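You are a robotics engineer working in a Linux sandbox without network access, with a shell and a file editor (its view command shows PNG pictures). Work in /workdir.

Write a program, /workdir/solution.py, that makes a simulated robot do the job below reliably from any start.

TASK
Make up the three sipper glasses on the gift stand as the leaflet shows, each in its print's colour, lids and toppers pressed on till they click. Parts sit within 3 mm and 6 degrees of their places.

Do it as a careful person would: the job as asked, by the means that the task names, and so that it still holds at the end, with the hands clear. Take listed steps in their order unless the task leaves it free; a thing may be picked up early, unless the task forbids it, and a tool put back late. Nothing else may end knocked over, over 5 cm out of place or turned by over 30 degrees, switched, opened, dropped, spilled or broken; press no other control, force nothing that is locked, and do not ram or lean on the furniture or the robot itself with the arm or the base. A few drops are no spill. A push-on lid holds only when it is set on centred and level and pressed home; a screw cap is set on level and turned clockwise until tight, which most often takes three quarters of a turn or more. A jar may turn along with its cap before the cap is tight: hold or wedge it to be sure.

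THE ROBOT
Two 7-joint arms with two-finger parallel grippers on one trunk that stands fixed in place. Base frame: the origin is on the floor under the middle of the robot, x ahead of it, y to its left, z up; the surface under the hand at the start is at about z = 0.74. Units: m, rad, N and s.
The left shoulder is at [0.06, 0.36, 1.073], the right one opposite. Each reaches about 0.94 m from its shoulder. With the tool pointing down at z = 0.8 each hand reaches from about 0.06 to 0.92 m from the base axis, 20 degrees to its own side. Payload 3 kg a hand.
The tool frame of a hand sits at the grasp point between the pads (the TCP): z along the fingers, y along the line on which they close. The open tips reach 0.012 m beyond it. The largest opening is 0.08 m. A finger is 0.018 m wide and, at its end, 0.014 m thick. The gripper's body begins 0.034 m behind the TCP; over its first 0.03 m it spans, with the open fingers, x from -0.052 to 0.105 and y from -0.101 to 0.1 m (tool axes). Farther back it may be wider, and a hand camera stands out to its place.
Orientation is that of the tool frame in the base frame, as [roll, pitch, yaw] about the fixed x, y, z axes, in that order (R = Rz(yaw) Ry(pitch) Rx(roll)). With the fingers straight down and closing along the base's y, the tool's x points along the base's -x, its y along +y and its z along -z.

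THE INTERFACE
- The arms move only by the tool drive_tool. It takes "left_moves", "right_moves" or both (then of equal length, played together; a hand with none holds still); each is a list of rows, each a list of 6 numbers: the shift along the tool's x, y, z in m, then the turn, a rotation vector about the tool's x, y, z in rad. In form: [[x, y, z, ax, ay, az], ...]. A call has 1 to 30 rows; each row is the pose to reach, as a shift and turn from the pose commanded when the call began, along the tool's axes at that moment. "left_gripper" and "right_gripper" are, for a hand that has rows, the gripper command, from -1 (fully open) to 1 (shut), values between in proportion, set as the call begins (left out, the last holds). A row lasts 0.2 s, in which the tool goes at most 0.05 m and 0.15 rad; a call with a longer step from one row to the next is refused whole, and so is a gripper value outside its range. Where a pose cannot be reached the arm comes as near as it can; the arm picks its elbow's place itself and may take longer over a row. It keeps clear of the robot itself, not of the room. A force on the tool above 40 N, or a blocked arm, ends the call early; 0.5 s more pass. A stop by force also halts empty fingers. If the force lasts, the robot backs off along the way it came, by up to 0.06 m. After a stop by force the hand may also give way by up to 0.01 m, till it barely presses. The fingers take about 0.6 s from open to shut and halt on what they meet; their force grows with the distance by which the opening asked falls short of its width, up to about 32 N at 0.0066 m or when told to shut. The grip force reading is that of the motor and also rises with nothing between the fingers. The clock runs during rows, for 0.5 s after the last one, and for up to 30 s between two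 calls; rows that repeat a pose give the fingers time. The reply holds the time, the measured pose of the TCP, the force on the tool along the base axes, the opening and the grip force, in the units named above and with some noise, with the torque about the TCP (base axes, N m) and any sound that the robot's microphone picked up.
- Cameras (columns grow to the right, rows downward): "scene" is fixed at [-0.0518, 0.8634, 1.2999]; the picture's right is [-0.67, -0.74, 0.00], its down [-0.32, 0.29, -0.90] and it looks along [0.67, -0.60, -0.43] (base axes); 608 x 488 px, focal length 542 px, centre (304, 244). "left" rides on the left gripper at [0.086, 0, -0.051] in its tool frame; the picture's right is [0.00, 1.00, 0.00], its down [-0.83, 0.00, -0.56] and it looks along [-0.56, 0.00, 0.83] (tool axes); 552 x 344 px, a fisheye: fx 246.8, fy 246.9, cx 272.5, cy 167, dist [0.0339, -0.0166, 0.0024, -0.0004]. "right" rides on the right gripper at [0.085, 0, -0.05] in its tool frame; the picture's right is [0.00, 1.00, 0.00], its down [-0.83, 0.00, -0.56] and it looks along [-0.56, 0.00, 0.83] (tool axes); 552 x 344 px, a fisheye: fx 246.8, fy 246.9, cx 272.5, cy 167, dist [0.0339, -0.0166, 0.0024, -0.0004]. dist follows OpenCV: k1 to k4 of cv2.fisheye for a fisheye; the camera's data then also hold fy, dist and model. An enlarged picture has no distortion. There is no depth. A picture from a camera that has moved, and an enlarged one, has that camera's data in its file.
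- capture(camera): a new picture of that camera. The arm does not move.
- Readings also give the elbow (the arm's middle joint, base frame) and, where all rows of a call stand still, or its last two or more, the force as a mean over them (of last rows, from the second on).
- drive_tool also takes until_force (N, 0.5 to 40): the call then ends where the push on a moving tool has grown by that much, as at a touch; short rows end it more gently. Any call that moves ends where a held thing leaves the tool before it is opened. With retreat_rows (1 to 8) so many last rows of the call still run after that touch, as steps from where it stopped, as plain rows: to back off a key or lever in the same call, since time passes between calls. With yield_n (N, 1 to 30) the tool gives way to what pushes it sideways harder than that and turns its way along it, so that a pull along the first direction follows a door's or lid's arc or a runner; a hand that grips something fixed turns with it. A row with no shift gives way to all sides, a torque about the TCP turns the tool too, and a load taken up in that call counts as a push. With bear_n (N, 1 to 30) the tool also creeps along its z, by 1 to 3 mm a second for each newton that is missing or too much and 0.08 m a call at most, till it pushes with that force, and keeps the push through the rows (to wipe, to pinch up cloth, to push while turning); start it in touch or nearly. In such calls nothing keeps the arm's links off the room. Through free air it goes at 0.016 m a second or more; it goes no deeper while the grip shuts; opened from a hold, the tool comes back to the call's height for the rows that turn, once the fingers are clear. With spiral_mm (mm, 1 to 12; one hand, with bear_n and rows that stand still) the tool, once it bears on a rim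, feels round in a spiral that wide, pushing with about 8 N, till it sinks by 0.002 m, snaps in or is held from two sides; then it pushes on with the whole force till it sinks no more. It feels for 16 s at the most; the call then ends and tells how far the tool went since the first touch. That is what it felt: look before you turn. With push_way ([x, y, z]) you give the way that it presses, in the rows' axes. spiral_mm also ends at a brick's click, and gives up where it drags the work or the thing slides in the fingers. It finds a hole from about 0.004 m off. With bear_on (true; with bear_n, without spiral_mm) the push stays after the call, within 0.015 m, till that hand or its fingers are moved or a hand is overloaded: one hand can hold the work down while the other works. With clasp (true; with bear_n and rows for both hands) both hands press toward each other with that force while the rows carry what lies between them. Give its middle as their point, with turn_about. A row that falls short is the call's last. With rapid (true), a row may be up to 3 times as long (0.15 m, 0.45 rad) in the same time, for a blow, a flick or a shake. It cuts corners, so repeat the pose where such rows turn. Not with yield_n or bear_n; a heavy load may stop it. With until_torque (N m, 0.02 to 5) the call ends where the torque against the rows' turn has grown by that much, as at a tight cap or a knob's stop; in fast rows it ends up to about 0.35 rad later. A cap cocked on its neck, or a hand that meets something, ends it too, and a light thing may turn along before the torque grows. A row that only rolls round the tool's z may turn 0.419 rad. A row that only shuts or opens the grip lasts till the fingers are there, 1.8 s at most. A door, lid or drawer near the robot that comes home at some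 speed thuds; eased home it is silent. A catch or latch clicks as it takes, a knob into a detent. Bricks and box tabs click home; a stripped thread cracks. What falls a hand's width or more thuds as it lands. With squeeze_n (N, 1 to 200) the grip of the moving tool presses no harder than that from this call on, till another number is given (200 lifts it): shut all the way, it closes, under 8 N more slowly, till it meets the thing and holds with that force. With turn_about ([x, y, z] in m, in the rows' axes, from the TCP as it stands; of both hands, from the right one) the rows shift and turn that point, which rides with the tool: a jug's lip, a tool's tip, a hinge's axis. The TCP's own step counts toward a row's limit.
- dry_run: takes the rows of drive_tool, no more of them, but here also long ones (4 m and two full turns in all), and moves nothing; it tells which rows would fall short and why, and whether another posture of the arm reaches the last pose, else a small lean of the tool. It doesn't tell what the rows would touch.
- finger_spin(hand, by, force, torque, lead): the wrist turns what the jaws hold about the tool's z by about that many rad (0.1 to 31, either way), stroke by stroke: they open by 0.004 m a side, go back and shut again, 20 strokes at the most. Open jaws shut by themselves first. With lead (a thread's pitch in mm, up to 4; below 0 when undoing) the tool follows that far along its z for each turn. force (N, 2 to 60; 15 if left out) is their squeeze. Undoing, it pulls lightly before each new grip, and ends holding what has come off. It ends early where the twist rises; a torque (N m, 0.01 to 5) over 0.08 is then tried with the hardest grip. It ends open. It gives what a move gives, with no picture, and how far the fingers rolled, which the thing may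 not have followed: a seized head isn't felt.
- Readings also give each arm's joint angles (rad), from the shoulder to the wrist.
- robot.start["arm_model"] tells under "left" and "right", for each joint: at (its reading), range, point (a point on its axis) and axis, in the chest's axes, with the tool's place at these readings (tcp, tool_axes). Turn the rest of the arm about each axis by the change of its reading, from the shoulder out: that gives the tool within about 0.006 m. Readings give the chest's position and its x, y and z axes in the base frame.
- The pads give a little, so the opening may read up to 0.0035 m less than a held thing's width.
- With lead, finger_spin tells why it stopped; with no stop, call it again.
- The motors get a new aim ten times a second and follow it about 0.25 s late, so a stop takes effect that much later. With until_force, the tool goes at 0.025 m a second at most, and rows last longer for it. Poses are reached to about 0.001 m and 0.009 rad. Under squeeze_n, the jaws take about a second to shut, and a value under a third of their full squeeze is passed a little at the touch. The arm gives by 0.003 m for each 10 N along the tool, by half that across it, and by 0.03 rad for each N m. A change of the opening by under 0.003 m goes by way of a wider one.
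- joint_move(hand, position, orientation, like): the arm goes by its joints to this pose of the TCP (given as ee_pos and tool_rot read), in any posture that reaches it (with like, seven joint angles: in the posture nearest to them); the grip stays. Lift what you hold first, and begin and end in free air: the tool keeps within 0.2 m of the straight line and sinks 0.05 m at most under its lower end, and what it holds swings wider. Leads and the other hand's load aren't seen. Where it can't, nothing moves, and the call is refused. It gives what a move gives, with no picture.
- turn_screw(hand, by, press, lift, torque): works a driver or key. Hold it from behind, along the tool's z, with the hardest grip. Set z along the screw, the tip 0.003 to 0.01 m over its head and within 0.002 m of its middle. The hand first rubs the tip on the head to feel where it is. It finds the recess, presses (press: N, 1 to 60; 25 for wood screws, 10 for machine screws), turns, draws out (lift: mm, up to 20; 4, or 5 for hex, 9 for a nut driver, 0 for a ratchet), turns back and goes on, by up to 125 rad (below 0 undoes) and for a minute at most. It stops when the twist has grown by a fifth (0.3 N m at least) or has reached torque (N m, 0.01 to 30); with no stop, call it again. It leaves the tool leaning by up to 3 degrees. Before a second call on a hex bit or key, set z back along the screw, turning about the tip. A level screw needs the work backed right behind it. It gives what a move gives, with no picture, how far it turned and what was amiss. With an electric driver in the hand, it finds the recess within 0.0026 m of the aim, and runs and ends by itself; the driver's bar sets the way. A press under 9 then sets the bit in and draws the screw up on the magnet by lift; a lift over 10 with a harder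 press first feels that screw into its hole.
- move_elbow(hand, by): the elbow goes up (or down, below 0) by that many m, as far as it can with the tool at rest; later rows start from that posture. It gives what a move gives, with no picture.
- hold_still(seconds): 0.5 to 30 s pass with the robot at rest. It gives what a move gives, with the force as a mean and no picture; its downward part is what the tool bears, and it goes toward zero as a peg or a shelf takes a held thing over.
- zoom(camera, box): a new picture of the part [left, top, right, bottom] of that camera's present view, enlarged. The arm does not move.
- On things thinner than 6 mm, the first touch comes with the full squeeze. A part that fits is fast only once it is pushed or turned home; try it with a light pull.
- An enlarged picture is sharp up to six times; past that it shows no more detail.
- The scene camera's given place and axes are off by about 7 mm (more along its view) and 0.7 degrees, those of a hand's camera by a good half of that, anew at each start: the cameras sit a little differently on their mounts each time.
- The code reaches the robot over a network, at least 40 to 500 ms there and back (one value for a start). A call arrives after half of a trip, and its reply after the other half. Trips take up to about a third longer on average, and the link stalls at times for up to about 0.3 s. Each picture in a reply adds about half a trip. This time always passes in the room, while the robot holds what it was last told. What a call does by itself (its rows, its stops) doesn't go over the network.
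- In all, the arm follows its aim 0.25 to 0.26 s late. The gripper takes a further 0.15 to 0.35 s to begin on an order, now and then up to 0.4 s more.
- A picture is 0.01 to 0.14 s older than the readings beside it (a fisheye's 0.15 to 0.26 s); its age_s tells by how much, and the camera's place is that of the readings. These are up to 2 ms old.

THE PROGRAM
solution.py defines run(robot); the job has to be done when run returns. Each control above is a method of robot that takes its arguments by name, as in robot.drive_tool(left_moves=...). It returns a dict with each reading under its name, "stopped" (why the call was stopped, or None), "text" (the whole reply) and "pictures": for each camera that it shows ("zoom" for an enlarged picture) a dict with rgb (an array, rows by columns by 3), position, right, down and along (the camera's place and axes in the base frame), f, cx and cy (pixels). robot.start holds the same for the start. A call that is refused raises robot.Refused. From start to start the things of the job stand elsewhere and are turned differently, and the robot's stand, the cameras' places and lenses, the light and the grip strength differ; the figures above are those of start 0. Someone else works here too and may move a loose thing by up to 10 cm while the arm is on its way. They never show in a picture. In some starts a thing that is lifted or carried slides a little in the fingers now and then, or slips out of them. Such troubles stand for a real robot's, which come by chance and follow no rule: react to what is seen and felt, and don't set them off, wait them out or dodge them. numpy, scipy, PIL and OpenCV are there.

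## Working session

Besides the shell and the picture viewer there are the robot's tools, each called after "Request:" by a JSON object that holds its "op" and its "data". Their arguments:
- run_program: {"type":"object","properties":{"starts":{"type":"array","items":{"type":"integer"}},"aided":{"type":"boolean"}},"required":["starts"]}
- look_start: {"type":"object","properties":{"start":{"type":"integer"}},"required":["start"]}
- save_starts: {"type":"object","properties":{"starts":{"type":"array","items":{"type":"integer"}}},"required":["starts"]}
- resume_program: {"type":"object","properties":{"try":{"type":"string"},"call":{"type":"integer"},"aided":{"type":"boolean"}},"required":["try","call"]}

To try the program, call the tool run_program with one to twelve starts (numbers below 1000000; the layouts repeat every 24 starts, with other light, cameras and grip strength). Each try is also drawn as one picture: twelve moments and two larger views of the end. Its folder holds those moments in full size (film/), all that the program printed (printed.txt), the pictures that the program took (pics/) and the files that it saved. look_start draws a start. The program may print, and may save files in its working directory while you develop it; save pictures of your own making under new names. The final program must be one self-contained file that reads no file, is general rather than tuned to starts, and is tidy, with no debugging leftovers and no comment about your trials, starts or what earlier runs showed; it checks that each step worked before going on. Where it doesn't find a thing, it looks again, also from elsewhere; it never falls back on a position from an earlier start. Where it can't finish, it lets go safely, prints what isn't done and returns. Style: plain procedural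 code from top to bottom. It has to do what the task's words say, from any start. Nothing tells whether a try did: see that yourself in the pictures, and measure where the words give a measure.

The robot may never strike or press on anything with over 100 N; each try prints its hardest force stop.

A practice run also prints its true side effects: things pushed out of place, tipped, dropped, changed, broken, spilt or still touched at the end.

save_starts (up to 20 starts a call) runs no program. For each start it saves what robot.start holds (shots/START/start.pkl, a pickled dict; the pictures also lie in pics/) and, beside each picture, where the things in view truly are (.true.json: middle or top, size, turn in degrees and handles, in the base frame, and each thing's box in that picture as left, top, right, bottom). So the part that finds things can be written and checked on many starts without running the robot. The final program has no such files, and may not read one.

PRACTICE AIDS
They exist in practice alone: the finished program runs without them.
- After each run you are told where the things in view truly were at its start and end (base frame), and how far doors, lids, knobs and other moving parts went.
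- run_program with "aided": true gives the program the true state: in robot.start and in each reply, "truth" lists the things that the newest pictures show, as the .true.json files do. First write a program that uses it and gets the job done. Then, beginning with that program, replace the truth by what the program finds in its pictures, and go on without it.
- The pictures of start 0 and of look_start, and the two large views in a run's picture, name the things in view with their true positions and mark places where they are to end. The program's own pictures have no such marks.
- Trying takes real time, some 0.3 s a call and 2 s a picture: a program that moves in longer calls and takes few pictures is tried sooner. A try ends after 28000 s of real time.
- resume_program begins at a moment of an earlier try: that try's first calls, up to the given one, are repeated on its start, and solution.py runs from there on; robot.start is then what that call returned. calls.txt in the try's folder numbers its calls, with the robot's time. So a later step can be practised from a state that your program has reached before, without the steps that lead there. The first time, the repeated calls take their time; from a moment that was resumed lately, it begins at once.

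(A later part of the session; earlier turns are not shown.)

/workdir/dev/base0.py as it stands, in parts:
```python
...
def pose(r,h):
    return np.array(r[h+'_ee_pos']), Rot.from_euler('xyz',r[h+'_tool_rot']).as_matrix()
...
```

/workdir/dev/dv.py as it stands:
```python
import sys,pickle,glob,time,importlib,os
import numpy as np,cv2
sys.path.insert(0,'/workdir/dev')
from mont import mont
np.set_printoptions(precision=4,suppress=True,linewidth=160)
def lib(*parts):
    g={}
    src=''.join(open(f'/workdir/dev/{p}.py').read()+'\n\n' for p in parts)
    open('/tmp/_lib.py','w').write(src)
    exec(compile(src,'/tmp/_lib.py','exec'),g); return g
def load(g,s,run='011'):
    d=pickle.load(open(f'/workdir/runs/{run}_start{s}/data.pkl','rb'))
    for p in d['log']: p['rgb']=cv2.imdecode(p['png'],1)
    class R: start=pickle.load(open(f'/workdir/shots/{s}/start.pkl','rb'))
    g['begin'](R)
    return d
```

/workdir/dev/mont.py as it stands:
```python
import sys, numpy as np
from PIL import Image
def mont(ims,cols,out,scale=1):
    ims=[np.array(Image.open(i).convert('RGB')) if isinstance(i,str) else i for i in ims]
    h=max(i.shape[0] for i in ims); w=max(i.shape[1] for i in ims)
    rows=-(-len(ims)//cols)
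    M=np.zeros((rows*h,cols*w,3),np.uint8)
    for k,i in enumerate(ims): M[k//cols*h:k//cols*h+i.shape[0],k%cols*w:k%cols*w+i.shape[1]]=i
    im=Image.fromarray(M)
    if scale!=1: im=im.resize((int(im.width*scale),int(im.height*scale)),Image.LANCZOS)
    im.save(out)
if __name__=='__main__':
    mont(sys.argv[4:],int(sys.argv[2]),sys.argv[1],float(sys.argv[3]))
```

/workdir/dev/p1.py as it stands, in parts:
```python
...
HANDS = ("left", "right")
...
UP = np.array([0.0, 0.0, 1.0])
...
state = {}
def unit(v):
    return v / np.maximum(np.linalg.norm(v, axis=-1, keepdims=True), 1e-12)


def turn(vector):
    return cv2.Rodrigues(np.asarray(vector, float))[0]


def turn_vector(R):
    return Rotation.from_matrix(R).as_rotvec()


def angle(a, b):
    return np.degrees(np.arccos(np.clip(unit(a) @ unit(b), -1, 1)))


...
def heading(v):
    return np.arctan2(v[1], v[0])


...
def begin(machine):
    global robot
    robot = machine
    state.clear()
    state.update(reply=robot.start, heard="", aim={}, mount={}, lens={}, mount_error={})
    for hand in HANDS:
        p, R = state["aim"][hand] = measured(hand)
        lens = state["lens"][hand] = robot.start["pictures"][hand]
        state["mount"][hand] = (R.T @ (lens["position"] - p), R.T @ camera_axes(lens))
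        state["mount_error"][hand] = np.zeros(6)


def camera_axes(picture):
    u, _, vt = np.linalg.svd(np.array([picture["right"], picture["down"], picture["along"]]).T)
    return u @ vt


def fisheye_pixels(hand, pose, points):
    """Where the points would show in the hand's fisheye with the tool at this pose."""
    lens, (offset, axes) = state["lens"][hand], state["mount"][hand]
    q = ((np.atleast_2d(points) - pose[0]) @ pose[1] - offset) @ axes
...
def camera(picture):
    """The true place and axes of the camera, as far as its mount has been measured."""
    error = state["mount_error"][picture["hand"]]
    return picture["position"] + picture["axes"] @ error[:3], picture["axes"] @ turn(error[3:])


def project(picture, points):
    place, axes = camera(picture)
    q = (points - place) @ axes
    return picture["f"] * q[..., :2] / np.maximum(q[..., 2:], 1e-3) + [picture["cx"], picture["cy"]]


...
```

View /tmp/a.png

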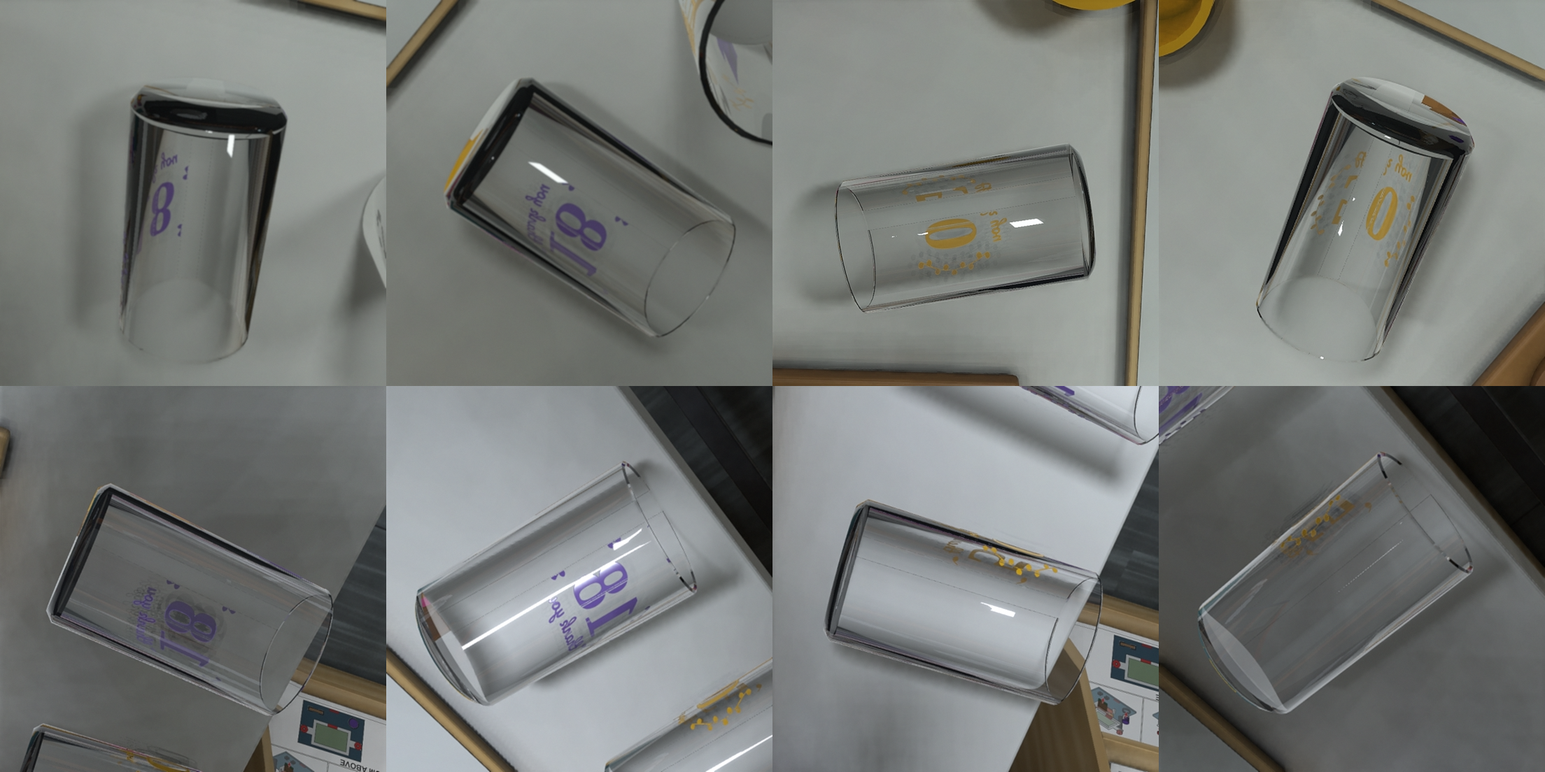

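View /tmp/b.png

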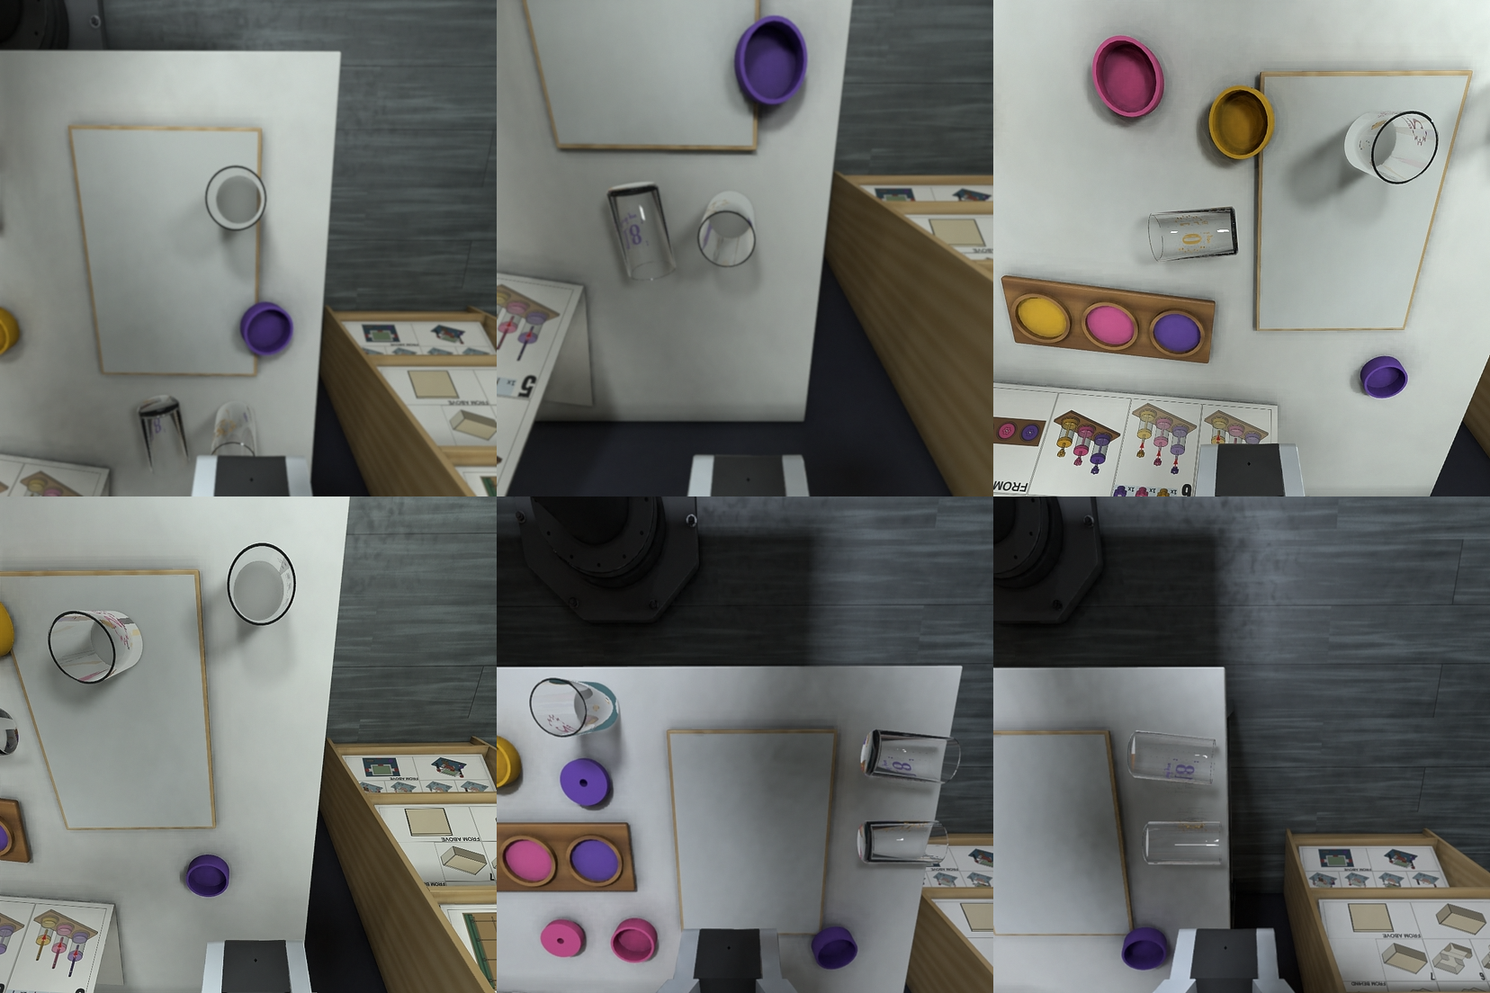

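```bash
cd /workdir; cat > dev/p2.py <<'E'
# ------------------------------------------------------------------ the parts

TABLE = 0.74
MAT = 0.749
COLOURS = ("purple", "pink", "yellow")
HUES = {"purple": (240, 300), "pink": (305, 355), "yellow": (33, 56),
        "wood": (15, 50), "teal": (150, 215)}


def tubes(*rows):
    """A shape made of upright tubes (x, y, inner radius, outer radius, bottom, top), given in mm."""
    return np.array(rows, float) / 1000


PETALS = [(9.0 * np.cos(a), 9.0 * np.sin(a), 0, 4.5, -0.5, 7.5) for a in np.arange(6) * np.pi / 3]
SHAPES = {
    "pocket": tubes((0, 0, 30, 35, -4, 3.5), (0, 0, 0, 30, -4, -3.5)),
    "boot": tubes((0, 0, 25.7, 28.5, -11, 11), (0, 0, 0, 25.7, -11, -8)),
    "glass": tubes((0, 0, 23.4, 25, -43, 43)),
    "lid": tubes((0, 0, 4.7, 26.5, -2, 9), (0, 0, 4.7, 22, -9, -2)),
    "straw": tubes((0, 0, 3, 4, -66, 66)),
    "topper": tubes((0, 0, 4.5, 8, -9, -0.5), (0, 0, 0, 9, -0.5, 7.5), (0, 0, 0, 4.2, 7.5, 8.2), *PETALS),
    "holder": tubes((0, 0, 5, 12, -15, 15)),
}


def half_height(kind):
    return SHAPES[kind][:, 5].max() / 2 - SHAPES[kind][:, 4].min() / 2


def radius(kind):
    shape = SHAPES[kind]
    return (np.hypot(shape[:, 0], shape[:, 1]) + shape[:, 3]).max()


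def circle(n):
    a = np.arange(n) * 2 * np.pi / n
    return np.c_[np.cos(a), np.sin(a), np.zeros(n)]


def corner_points(shape, n=24):
    """Points on the outer circles of a shape; their hull is the shape's hull."""
    return np.vstack([[x, y, z] + r * circle(n) for x, y, _, r, *ends in shape for z in ends])


def hand_boxes(gap):
    """The hand as boxes in the tool frame: (x from, x to, y from, y to, z from, z to)."""
    g = gap * 500
    finger = [(-9, 9, g, g + 14.5, -6, 12), (-10, 10, g + 8, g + 22, -16, -6), (-11, 11, g + 12, g + 27, -34, -16)]
    other = [(a, b, -d, -c, e, f) for a, b, c, d, e, f in finger]
    body = [(-21, 21, -102, 102, -60, -34), (-29, 29, -102, 102, -150, -60), (-53, -29, -30, 30, -84, -46),
            (72, 106, -14, 14, -88, -53), (29, 80, -8, 8, -100, -70), (-45, 45, -45, 45, -260, -100)]
    return np.array(finger + other + body) / 1000


# ------------------------------------------------------------------ fitting a shape to pictures

def develop(picture):
    """Add to a picture its colour masks and the strength of its edges by direction."""
    rgb = picture["rgb"].astype(np.float32) / 255
    soft = cv2.GaussianBlur(rgb, (0, 0), 0.9)
    hue, saturation, value = cv2.split(cv2.cvtColor(soft / state["white"][picture["hand"]], cv2.COLOR_RGB2HSV))
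    masks = {name: (hue > low) & (hue < high) & (saturation > 0.3) & (value > 0.05)
             for name, (low, high) in HUES.items()}
    masks["yellow"] &= saturation > 0.74
    masks["wood"] &= ~masks["yellow"]
    light = cv2.GaussianBlur(rgb.max(2), (0, 0), 6) + 0.06
    dx, dy = (cv2.Sobel(soft, cv2.CV_32F, i, 1 - i) / (8 * light[..., None]) for i in (1, 0))
    tensor = np.dstack([(dx * dx).sum(2), (dx * dy).sum(2), (dy * dy).sum(2)])
    grain = np.sqrt(np.median(tensor[..., 0] + tensor[..., 2]))
    picture.update(masks=masks, hue=hue, saturation=saturation, value=value,
                   edges=(tensor / (0.008 + 2 * grain) ** 2).astype(np.float32))
    return picture


def sample(image, pixels, order=cv2.INTER_LINEAR):
    flat = pixels.reshape(-1, 2).astype(np.float32)
    padded = np.zeros((-(-len(flat) // 512) * 512, 2), np.float32)
    padded[:len(flat)] = flat
    values = cv2.remap(image, padded.reshape(-1, 512, 2), None, order)
    return values.reshape(len(padded), -1)[:len(flat)].reshape(pixels.shape[:-1] + image.shape[2:])


def edge_strength(edges, pixels, normals):
    j = sample(edges, pixels)
    nx, ny = normals[..., 0], normals[..., 1]
    across = j[..., 0] * nx * nx + 2 * j[..., 1] * nx * ny + j[..., 2] * ny * ny
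    along = j[..., 0] + j[..., 2] - across
    return np.sqrt(np.maximum(across - 2 * along, 0))


def in_frame(picture, pixels, margin=3):
    size = picture["rgb"].shape[1::-1]
    return ((pixels > margin) & (pixels < np.subtract(size, margin))).all(-1)


def behind_hand(picture, points):
    """Which points the hand's own fingers and body hide from its camera."""
    p, R = picture["pose"]
    eye = (camera(picture)[0] - p) @ R
    way = ((points - p) @ R - eye)[:, None, :] + 1e-9
    boxes = hand_boxes(picture["gap"] + 0.0005)[:7].reshape(-1, 3, 2)
    near, far = (boxes[..., 0] - 0.0007 - eye) / way, (boxes[..., 1] + 0.0007 - eye) / way
    enter, leave = np.minimum(near, far).max(-1), np.maximum(near, far).min(-1)
    return ((enter < leave) & (enter < 1) & (leave > 0)).any(-1)


def behind_shape(shape, points, eye):
    """Which points the shape hides from the eye, all in the shape's own frame."""
    skin = 0.00012
    start = points[:, None, :2] - shape[:, :2]
    way = (eye - points)[:, None, :] + 1e-9
    t0, t1 = ((z - points[:, 2:]) / way[..., 2] for z in (shape[:, 4] + skin, shape[:, 5] - skin))
    first, last = np.maximum(np.minimum(t0, t1), 0), np.minimum(np.maximum(t0, t1), 1)
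    flat = way[..., :2]
    nearest = np.clip(-(start * flat).sum(-1) / (flat * flat).sum(-1), first, np.maximum(first, last))
    a, b, c = (np.linalg.norm(start + t[..., None] * flat, axis=-1) for t in (first, nearest, last))
    return ((first < last) & (b < shape[:, 3] - skin) & (np.maximum(a, c) > shape[:, 2] + skin)).any(-1)


def outline(picture, shape, p, R, spacing=0.0012):
    """The shape's edges that the picture can show: points, pixels and normals in the picture."""
    eye = (camera(picture)[0] - p) @ R
    points, tangents = [], []
    for x, y, inner, outer, bottom, top in shape:
        for r in (inner, outer)[int(inner == 0):]:
            ring = circle(int(2 * np.pi * r / spacing) + 6)
            for z in (bottom, top):
                points.append([x, y, z] + r * ring)
                tangents.append(np.cross(UP, ring))
        toward = eye[:2] - [x, y]
        if np.linalg.norm(toward) > outer:
            heights = np.arange(bottom + spacing / 2, top, spacing)
            for sign in (1, -1):
                a = heading(toward) + sign * np.arccos(outer / np.linalg.norm(toward))
                points.append([x + outer * np.cos(a), y + outer * np.sin(a), 0] + heights[:, None] * UP)
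                tangents.append(np.tile(UP, (len(heights), 1)))
    points, tangents = np.vstack(points), np.vstack(tangents)
    across = unit(np.cross(tangents, eye - points))
    flush = np.ones(len(points), bool)
    for sign in (1, -1):
        flush &= inside_shape(shape, points + sign * 0.0003 * unit(across * [1, 1, 0]))
    shown = ~flush & ~behind_shape(shape, points, eye)
    points, tangents = p + points[shown] @ R.T, tangents[shown] @ R.T
    pixels = project(picture, points)
    along = unit(project(picture, points + 1e-4 * tangents) - pixels)
    shown = in_frame(picture, pixels) & ~behind_hand(picture, points)
    return points[shown], pixels[shown], along[shown] @ [[0, 1], [-1, 0]]


def inside_shape(shape, points):
    r = np.linalg.norm(points[:, None, :2] - shape[:, :2], axis=-1)
    z = points[:, 2:]
    return ((r >= shape[:, 2]) & (r <= shape[:, 3]) & (z > shape[:, 4] - 1e-5) & (z < shape[:, 5] + 1e-5)
            & ((z > shape[:, 4] + 1e-5) | (z < shape[:, 5] - 1e-5))).any(-1)


def pixel_size(picture, p):
    place, axes = camera(picture)
    return ((p - place) @ axes[:, 2]) / picture["f"]


def edge_offsets(picture, shape, p, R, window):
    """For each outline point the distance (m) to the edge nearby, its weight and its change with the pose."""
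    points, pixels, normals = outline(picture, shape, p, R)
    if len(points) == 0:
        return np.zeros(0), np.zeros(0), np.zeros((0, 6))
    size = pixel_size(picture, p)
    width = max(window / size, 1.2)
    steps = np.linspace(-2 * width, 2 * width, 2 * int(np.clip(3 * width, 5, 30)) + 1)
    strength = edge_strength(picture["edges"], pixels[:, None] + steps[:, None] * normals[:, None], normals[:, None])
    peak = (strength[:, 1:-1] >= strength[:, :-2]) & (strength[:, 1:-1] > strength[:, 2:])
    trust = strength[:, 1:-1] ** 1.5 / (strength[:, 1:-1] ** 1.5 + 1.5)
    merit = peak * trust * np.exp(-0.5 * (steps[1:-1] / width) ** 2)
    rows, best = np.arange(len(points)), merit.argmax(1)
    a, b, c = (strength[rows, best + i] for i in range(3))
    offset = steps[best + 1] + (steps[1] - steps[0]) * np.clip((a - c) / (2 * (a - 2 * b + c) - 1e-9), -0.5, 0.5)
    slope = np.stack([((project(picture, points + 1e-4 * e) - pixels) * normals).sum(1) for e in np.eye(3)], 1)
    slope *= size / 1e-4
    return offset * size, merit[rows, best], np.c_[slope, np.cross(points - p, slope)]


def fit(pictures, shape, p, R, doubt, frame=np.eye(3), windows=(2, 1.5, 1, 0.7, 0.5, 0.35, 0.3, 0.3)):
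    """Pull a shape onto the pictures' edges.

    doubt: how far the given pose may be off along (mm) and about (degrees) the frame's axes.
    Returns the pose and the share of its outline that lies on edges.
    """
    both = np.kron(np.eye(2), frame)
    prior = both @ np.diag(np.r_[np.divide(doubt[:3], 1000), np.radians(doubt[3:])] ** -2.0) @ both.T
    p0, R0, score = p, R, 0.0
    for window in np.divide(windows, 1000):
        found = [edge_offsets(picture, shape, p, R, window) for picture in pictures]
        offset, weight, slope = (np.concatenate(column) for column in zip(*found))
        if len(offset) < 12:
            return p0, R0, 0.0
        score = weight.mean()
        weight = weight / (0.0003 + window / 2) ** 2
        away = np.r_[p - p0, turn_vector(R @ R0.T)]
        step = np.linalg.solve(slope.T @ (slope * weight[:, None]) + prior,
                               slope.T @ (weight * offset) - prior @ away)
        p, R = p + step[:3], turn(step[3:]) @ R
    return p, R, score


E
python3 - <<'E'
s=open('/workdir/dev/p1.py').read()
s=s.replace('aim={}, mount={}, lens={}, mount_error={})','aim={}, mount={}, lens={}, mount_error={}, white={})')
s=s.replace('''        state["mount_error"][hand] = np.zeros(6)
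''','''        state["mount_error"][hand] = np.zeros(6)
        state["white"][hand] = table_white(lens["rgb"])


def table_white(rgb):
    """The camera's colour cast, from the bright and nearly grey pixels of the table."""
    pixels = rgb.reshape(-1, 3).astype(np.float32) + 1
    grey = pixels[pixels.min(1) > 0.72 * pixels.max(1)]
    white = np.median(grey[grey.sum(1) > np.percentile(grey.sum(1), 60)], axis=0)
    return (white / white.max()).astype(np.float32)
''')
open('/workdir/dev/p1.py','w').write(s)
E
cat >> dev/dv.py <<'E'
KIND={'glass boot':'boot','sipper lid':'lid','straw topper':'topper','straw':'straw','sipper glass':'glass','gift stand':'stand'}
def kind(t):
    for k,v in KIND.items():
        if t['name'].endswith(k): return v
def draw(g,pic,items,gain=1.3):
    im=np.clip(pic['rgb']*gain,0,255).astype(np.uint8).copy()
    for shape,p,R in items:
        for u in g['outline'](pic,shape,p,R)[1]: cv2.circle(im,(int(u[0]*8),int(u[1]*8)),6,(0,255,0),-1,cv2.LINE_AA,3)
    return im
E
cat > /tmp/t.py <<'E'
from dv import *
g=lib('p1','p2'); globals().update(g)
ims=[]
for s in (0,1,2,5,7,8,9,10):
    d=load(g,s)
    for h in HANDS:
        print(s,h,state['white'][h],np.array([table_white(p['rgb']) for p in d['log'] if p['hand']==h and p['tag']=='survey']).round(2).tolist()[:4])
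    if s==0:
      for p in d['log']:
        if p['tag']=='close' and p['thing']['tilt']==0 and kind(p['thing'])!='stand' and len(ims)<12:
            t=p['thing']; develop(p); sh=SHAPES[kind(t)]
            t0=time.time()
            P,R,sc=fit([p],sh,np.array(t['centre']),turn(UP*np.radians(t['yaw'])),[5,5,5,3,3,10],windows=(4,3,2,1.5,1,0.7,0.5,0.35,0.3,0.3))
            print(t['name'],((P-t['centre'])*1000).round(1),angle(R[:,2],UP).round(1),round(sc,2),round(time.time()-t0,3))
            ims.append(draw(g,p,[(sh,P,R)]))
mont(ims,4,'/tmp/a.png',0.7)
E
./py /tmp/t.py
```

```text
0 left [1.     0.9871 0.9548] [[1.0, 0.9800000190734863, 0.949999988079071], [1.0, 0.9800000190734863, 0.949999988079071], [1.0, 0.9800000190734863, 0.9399999976158142], [1.0, 0.9800000190734863, 0.949999988079071]]
0 right [0.9737 1.     0.9868] [[0.9700000286102295, 1.0, 0.9900000095367432], [0.9700000286102295, 1.0, 0.9900000095367432], [0.9700000286102295, 1.0, 0.9900000095367432], [0.9700000286102295, 1.0, 0.9800000190734863]]
purple straw topper [ 0.1 -1.9 -1.8] 8.4 0.16 0.044
purple sipper lid [ 6.1 -5.2 -4.5] 11.4 0.52 0.027
pink sipper lid [ 5.2 -2.3 -1.6] 8.4 0.53 0.024
sipper glass [ 9.9 -0.7 -6.7] 2.2 0.53 0.024
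sipper glass [ 3.6 -8.  -3.4] 2.0 0.71 0.027
sipper glass [ 8.7  3.1 -4.1] 2.0 0.63 0.028
sipper glass [ 6.4 -6.4 -3.6] 2.0 0.7 0.03
purple glass boot [4.2 1.4 1.6] 16.5 0.38 0.032
pink glass boot [ 7.9  2.5 -4.2] 4.4 0.51 0.032
sipper glass [ 8.8  4.6 -4.5] 1.8 0.62 0.032
sipper glass [ 8.1 -5.3 -3.9] 2.1 0.66 0.03
yellow sipper lid [  6.2  -0.8 -10.5] 0.5 0.84 0.027
1 left [1.     1.     0.9733] [[0.9900000095367432, 1.0, 0.9599999785423279], [0.9900000095367432, 1.0, 0.9700000286102295], [0.9900000095367432, 1.0, 0.9700000286102295], [0.9900000095367432, 1.0, 0.9700000286102295]]
1 right [1.     0.9663 0.9045] [[1.0, 0.9700000286102295, 0.9100000262260437], [1.0, 0.9599999785423279, 0.8999999761581421], [1.0, 0.9700000286102295, 0.9100000262260437], [1.0, 0.9700000286102295, 0.9100000262260437]]
2 left [1.     0.9738 0.9319] [[1.0, 0.9700000286102295, 0.9300000071525574], [1.0, 0.9700000286102295, 0.9300000071525574], [1.0, 0.9700000286102295, 0.9200000166893005], [1.0, 0.9700000286102295, 0.9200000166893005]]
2 right [1.     0.9811 0.9497] [[1.0, 0.9900000095367432, 0.9399999976158142], [1.0, 0.9800000190734863, 0.949999988079071], [1.0, 0.9900000095367432, 0.949999988079071], [1.0, 0.9900000095367432, 0.949999988079071]]
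5 left [0.9732 1.     0.9732] [[0.9700000286102295, 1.0, 0.9800000190734863], [0.9700000286102295, 1.0, 0.9700000286102295], [0.9700000286102295, 1.0, 0.9700000286102295], [0.9700000286102295, 1.0, 0.9700000286102295]]
5 right [1.     1.     0.9873] [[1.0, 1.0, 0.9900000095367432], [0.9900000095367432, 1.0, 0.9800000190734863], [0.9900000095367432, 1.0, 0.9900000095367432], [1.0, 1.0, 0.9900000095367432]]
7 left [0.9724 1.     0.9724] [[0.9700000286102295, 1.0, 0.9700000286102295], [0.9700000286102295, 1.0, 0.9700000286102295], [0.9599999785423279, 1.0, 0.9599999785423279], [0.9700000286102295, 1.0, 0.9700000286102295]]
7 right [0.9677 1.     0.9785] [[0.9599999785423279, 1.0, 0.9700000286102295], [0.9700000286102295, 1.0, 0.9800000190734863], [0.9700000286102295, 1.0, 0.9800000190734863], [0.9599999785423279, 1.0, 0.9700000286102295]]
8 left [1.     0.9756 0.9207] [[1.0, 0.9700000286102295, 0.8999999761581421], [1.0, 0.9800000190734863, 0.9200000166893005], [1.0, 0.9800000190734863, 0.9100000262260437], [1.0, 0.9700000286102295, 0.9100000262260437]]
8 right [1.     0.9947 0.9524] [[1.0, 1.0, 0.9599999785423279], [1.0, 0.9900000095367432, 0.949999988079071], [1.0, 0.9900000095367432, 0.949999988079071], [0.9900000095367432, 1.0, 0.9599999785423279]]
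9 left [0.9617 0.9836 1.    ] [[0.949999988079071, 0.9800000190734863, 1.0], [0.949999988079071, 0.9700000286102295, 1.0], [0.9700000286102295, 1.0, 1.0], [0.9700000286102295, 1.0, 1.0]]
9 right [0.9451 0.978  1.    ] [[0.949999988079071, 0.9800000190734863, 1.0], [0.9399999976158142, 0.9700000286102295, 1.0], [0.9399999976158142, 0.9800000190734863, 1.0], [0.949999988079071, 0.9800000190734863, 1.0]]
10 left [1.     0.9944 0.9778] [[1.0, 1.0, 0.9700000286102295], [1.0, 0.9900000095367432, 0.9800000190734863], [1.0, 1.0, 0.9700000286102295], [1.0, 0.9900000095367432, 0.9700000286102295]]
10 right [1.     0.9884 0.9538] [[1.0, 1.0, 0.9700000286102295], [1.0, 0.9900000095367432, 0.9599999785423279], [1.0, 0.9900000095367432, 0.9700000286102295], [1.0, 1.0, 0.9700000286102295]]
```

View /tmp/a.png

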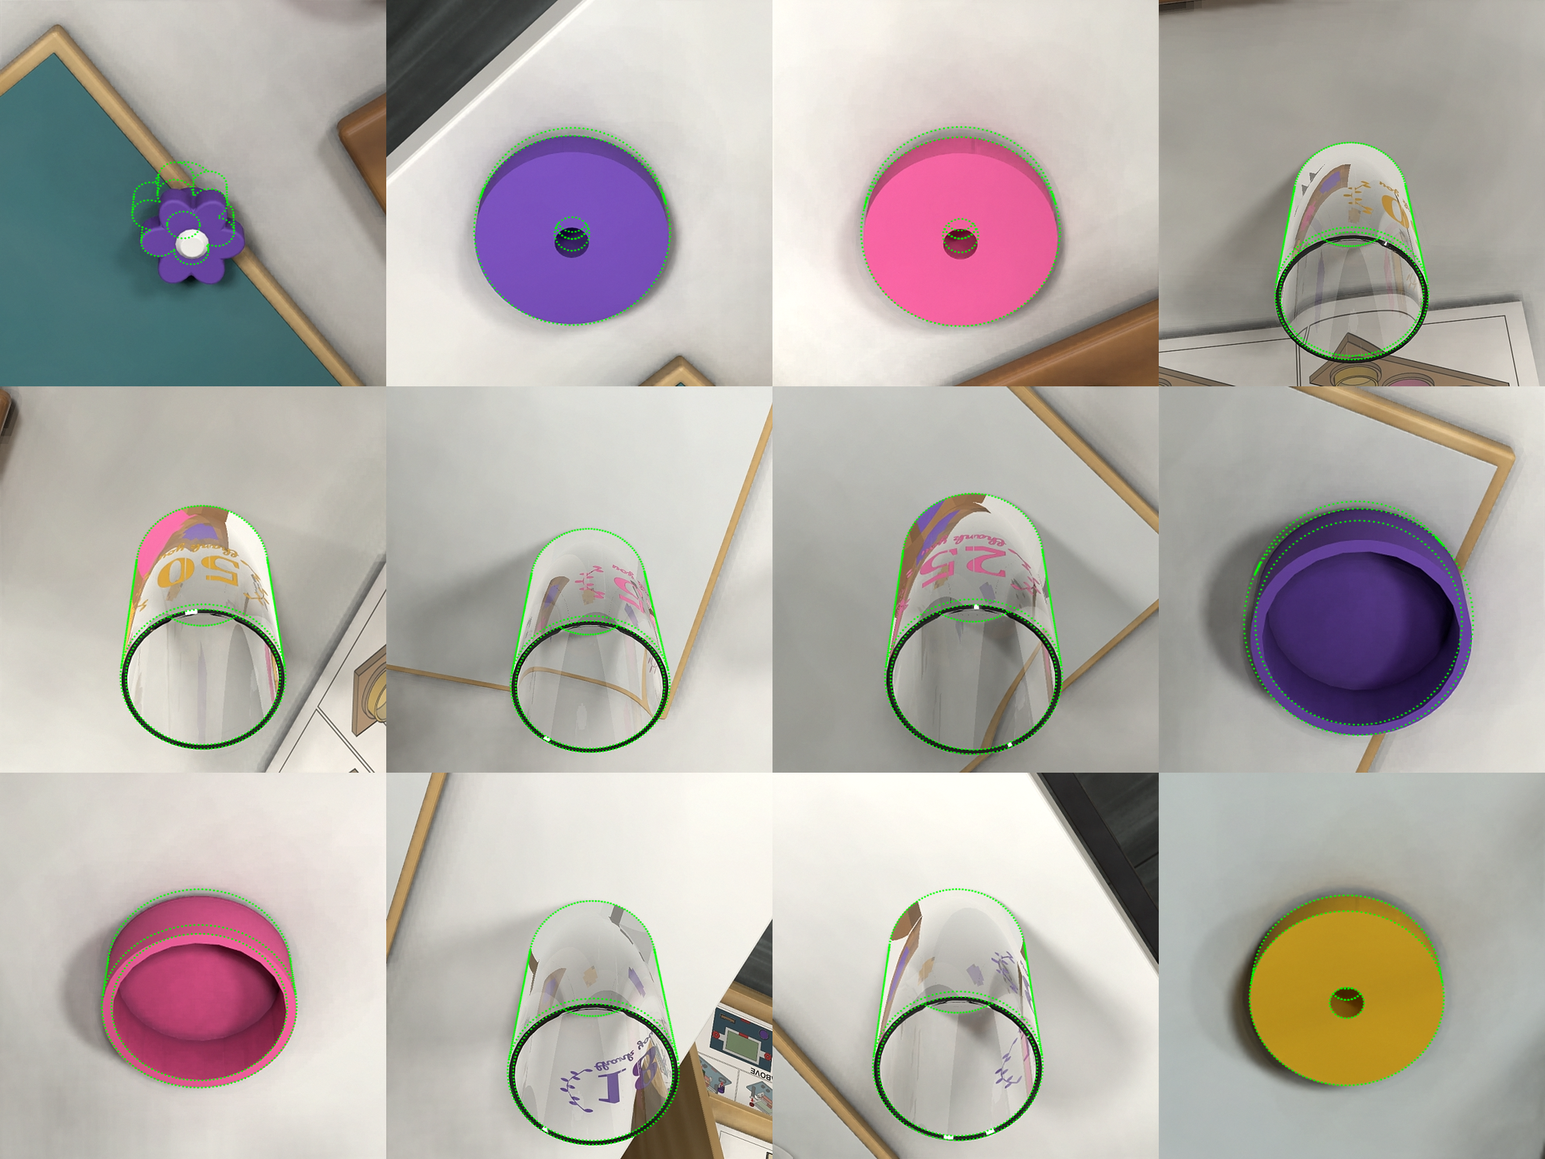

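```bash
cd /workdir; ls; cat dev/p1.py
```

```text
dev
pics
py
runs
shots
solution.py
start0
"""Make up three sipper glasses on the gift stand, step by step as the leaflet shows."""
import cv2
import numpy as np
from scipy import ndimage
from scipy.optimize import least_squares
from scipy.spatial.transform import Rotation

# ------------------------------------------------------------------ the robot

HANDS = ("left", "right")
SIDE = {"left": 1, "right": -1}
UP = np.array([0.0, 0.0, 1.0])
FINGERS_DOWN = np.diag([-1.0, 1.0, -1.0])
OPEN = 0.08
ARM_REACH = 0.711                      # shoulder to wrist, a little short of stretched
WRIST_RANGE = np.radians([-195, 100])  # of the left hand; the right one is its mirror image

robot = None
state = {}


def unit(v):
    return v / np.maximum(np.linalg.norm(v, axis=-1, keepdims=True), 1e-12)


def turn(vector):
    return cv2.Rodrigues(np.asarray(vector, float))[0]


def turn_vector(R):
    return Rotation.from_matrix(R).as_rotvec()


def angle(a, b):
    return np.degrees(np.arccos(np.clip(unit(a) @ unit(b), -1, 1)))


def shortest_turn(a, b):
    """The rotation vector that takes direction a to direction b."""
    normal = np.cross(a, b)
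    if np.linalg.norm(normal) < 1e-9:
        normal = np.cross(a, [0.6, 0.8, 0.01])
    return unit(normal) * np.radians(angle(a, b))


def heading(v):
    return np.arctan2(v[1], v[0])


def tool(yaw, pitch=0.0):
    """Fingers down and camera toward the robot at (0, 0); a pitch above 0 raises the camera."""
    return turn(UP * yaw) @ FINGERS_DOWN @ turn([0, np.radians(pitch), 0])


def shoulder(hand):
    return np.array([0.06, 0.36 * SIDE[hand], 1.073])


def lean_and_yaw(hand, p, R):
    """Split a tool orientation into a lean and a yaw, the yaw on the wrist's own branch."""
    lean = shortest_turn(-UP, R[:, 2])
    yaw = heading(-(turn(lean).T @ R)[:, 0])
    middle = heading(p - shoulder(hand)) + SIDE[hand] * WRIST_RANGE.mean()
    return lean, middle + (yaw - middle + np.pi) % (2 * np.pi) - np.pi


def stretch(hand, p, R):
    """Distance from the shoulder to the wrist's middle with the tool at this pose."""
    d = p - 0.207 * R[:, 2] - shoulder(hand)
    along = d @ R[:, 2]
    return np.hypot(along, np.linalg.norm(d - along * R[:, 2]) - 0.088)


def wrist_turn(hand, p, R):
    return SIDE[hand] * (lean_and_yaw(hand, p, R)[1] - heading(p - shoulder(hand)))


def reaches(hand, p, R):
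    return (0.25 < stretch(hand, p, R) < ARM_REACH
            and WRIST_RANGE[0] < wrist_turn(hand, p, R) < WRIST_RANGE[1])


def measured(hand):
    reply = state["reply"]
    return (np.array(reply[hand + "_ee_pos"]),
            Rotation.from_euler("xyz", reply[hand + "_tool_rot"]).as_matrix())


def finger_gap(hand):
    return state["reply"][hand + "_finger_gap"]


def poses_between(hand, start, end, step):
    lean0, yaw0 = lean_and_yaw(hand, *start)
    lean1, yaw1 = lean_and_yaw(hand, *end)
    swing = np.linalg.norm(lean1 - lean0) + abs(yaw1 - yaw0)
    n = int(np.ceil(max(np.linalg.norm(end[0] - start[0]) / step, swing / 0.14, 1e-3)))
    return [(start[0] + s * (end[0] - start[0]),
             turn(lean0 + s * (lean1 - lean0)) @ tool(yaw0 + s * (yaw1 - yaw0)))
            for s in np.arange(1, n + 1) / n]


def poses_through(hand, start, waypoints, step=0.04):
    poses = [start]
    for waypoint in waypoints:
        poses += poses_between(hand, poses[-1], waypoint, step)
    return poses[1:]


def rows_for(hand, poses):
    p0, R0 = state["aim"][hand]
    return [np.r_[R0.T @ (p - p0), turn_vector(R0.T @ R)].tolist() for p, R in poses]


def drive(hand, poses, gap=None, **options):
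    """Play the poses as rows. True if they ran to their end."""
    if gap is not None:
        options[hand + "_gripper"] = float(np.clip(1 - 2 * gap / OPEN, -1, 1))
    while poses:
        R0 = state["aim"][hand][1]
        count = next((i for i, (_, R) in enumerate(poses[:30]) if np.trace(R0.T @ R) < -0.8), 30)
        batch, poses = poses[:count], poses[count:]
        reply = robot.drive_tool(**{hand + "_moves": rows_for(hand, batch)}, **options)
        state["reply"] = reply
        state["heard"] += str(reply.get("heard", ""))
        p, R = measured(hand)
        if reply["stopped"] and "as much as was asked" in reply["stopped"]:
            origin = state["aim"][hand][0]
            way = unit(batch[-1][0] - origin)
            state["aim"][hand] = (origin + way * ((p - origin) @ way), R0)
            return False
        if reply["stopped"] or np.linalg.norm(p - batch[-1][0]) > 0.008:
            state["aim"][hand] = (p, R)
            return False
        state["aim"][hand] = batch[-1]
    return True


def move(hand, waypoints, gap=None):
    """Go through the waypoints in free air and ease into the last one."""
    poses = poses_through(hand, state["aim"][hand], waypoints)
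    before = poses[-2] if len(poses) > 1 else state["aim"][hand]
    p, R = poses[-1]
    easing = [(p + s * (before[0] - p), R) for s in (0.25, 0.06, 0)]
    return drive(hand, poses[:-1] + easing, gap)


# ------------------------------------------------------------------ the hand cameras

def begin(machine):
    global robot
    robot = machine
    state.clear()
    state.update(reply=robot.start, heard="", aim={}, mount={}, lens={}, mount_error={}, white={})
    for hand in HANDS:
        p, R = state["aim"][hand] = measured(hand)
        lens = state["lens"][hand] = robot.start["pictures"][hand]
        state["mount"][hand] = (R.T @ (lens["position"] - p), R.T @ camera_axes(lens))
        state["mount_error"][hand] = np.zeros(6)
        state["white"][hand] = table_white(lens["rgb"])


def table_white(rgb):
    """The camera's colour cast, from the bright and nearly grey pixels of the table."""
    pixels = rgb.reshape(-1, 3).astype(np.float32) + 1
    grey = pixels[pixels.min(1) > 0.72 * pixels.max(1)]
    white = np.median(grey[grey.sum(1) > np.percentile(grey.sum(1), 60)], axis=0)
    return (white / white.max()).astype(np.float32)


def camera_axes(picture):
    u, _, vt = np.linalg.svd(np.array([picture["right"], picture["down"], picture["along"]]).T)
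    return u @ vt


def fisheye_pixels(hand, pose, points):
    """Where the points would show in the hand's fisheye with the tool at this pose."""
    lens, (offset, axes) = state["lens"][hand], state["mount"][hand]
    q = ((np.atleast_2d(points) - pose[0]) @ pose[1] - offset) @ axes
    off_axis = np.arctan2(np.hypot(q[:, 0], q[:, 1]), q[:, 2])
    bent = off_axis * np.polyval(np.r_[lens["dist"][::-1], 1], off_axis ** 2)
    return [lens["cx"], lens["cy"]] + lens["f"] * bent[:, None] * unit(q[:, :2])


def zoom(hand, box):
    """An enlarged picture, with the tool's pose and opening at the time."""
    picture = robot.zoom(camera=hand, box=[int(round(x)) for x in box])["pictures"]["zoom"]
    return dict(picture, hand=hand, pose=measured(hand), gap=finger_gap(hand),
                axes=camera_axes(picture))


def zoom_on(hand, points, margin):
    """An enlarged picture of the points and the margin (m) around them."""
    around = np.atleast_2d(points)[:, None] + margin * np.vstack([np.eye(3), -np.eye(3)])
    pixels = fisheye_pixels(hand, measured(hand), around.reshape(-1, 3))
    low, high = pixels.min(0), pixels.max(0)
    size = np.array(state["lens"][hand]["rgb"].shape[1::-1])
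    half = np.clip((high - low).max() / 2, 46, 150)
    middle = np.clip((low + high) / 2, half, size - half)
    return zoom(hand, np.r_[middle - half, middle + half])


def camera(picture):
    """The true place and axes of the camera, as far as its mount has been measured."""
    error = state["mount_error"][picture["hand"]]
    return picture["position"] + picture["axes"] @ error[:3], picture["axes"] @ turn(error[3:])


def project(picture, points):
    place, axes = camera(picture)
    q = (points - place) @ axes
    return picture["f"] * q[..., :2] / np.maximum(q[..., 2:], 1e-3) + [picture["cx"], picture["cy"]]


def rays(picture, pixels):
    flat = (np.asarray(pixels, float) - [picture["cx"], picture["cy"]]) / picture["f"]
    return unit(np.concatenate([flat, np.ones_like(flat[..., :1])], -1)) @ camera(picture)[1].T


def at_height(picture, pixels, z):
    place, way = camera(picture)[0], rays(picture, pixels)
    return place + way * (z - place[2]) / np.minimum(way[..., 2:], -1e-3)


def viewing_pose(hand, point, R, height, sideways=0.0, down=-8.0):
    """The tool's pose at this height from which the point shows so many degrees off the camera's axis."""
    offset, axes = state["mount"][hand]
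    way = R @ axes @ unit(np.r_[np.tan(np.radians([sideways, down])), 1])
    place = point + way * (height + (R @ offset)[2] - point[2]) / way[2]
    return place - R @ offset, R
```

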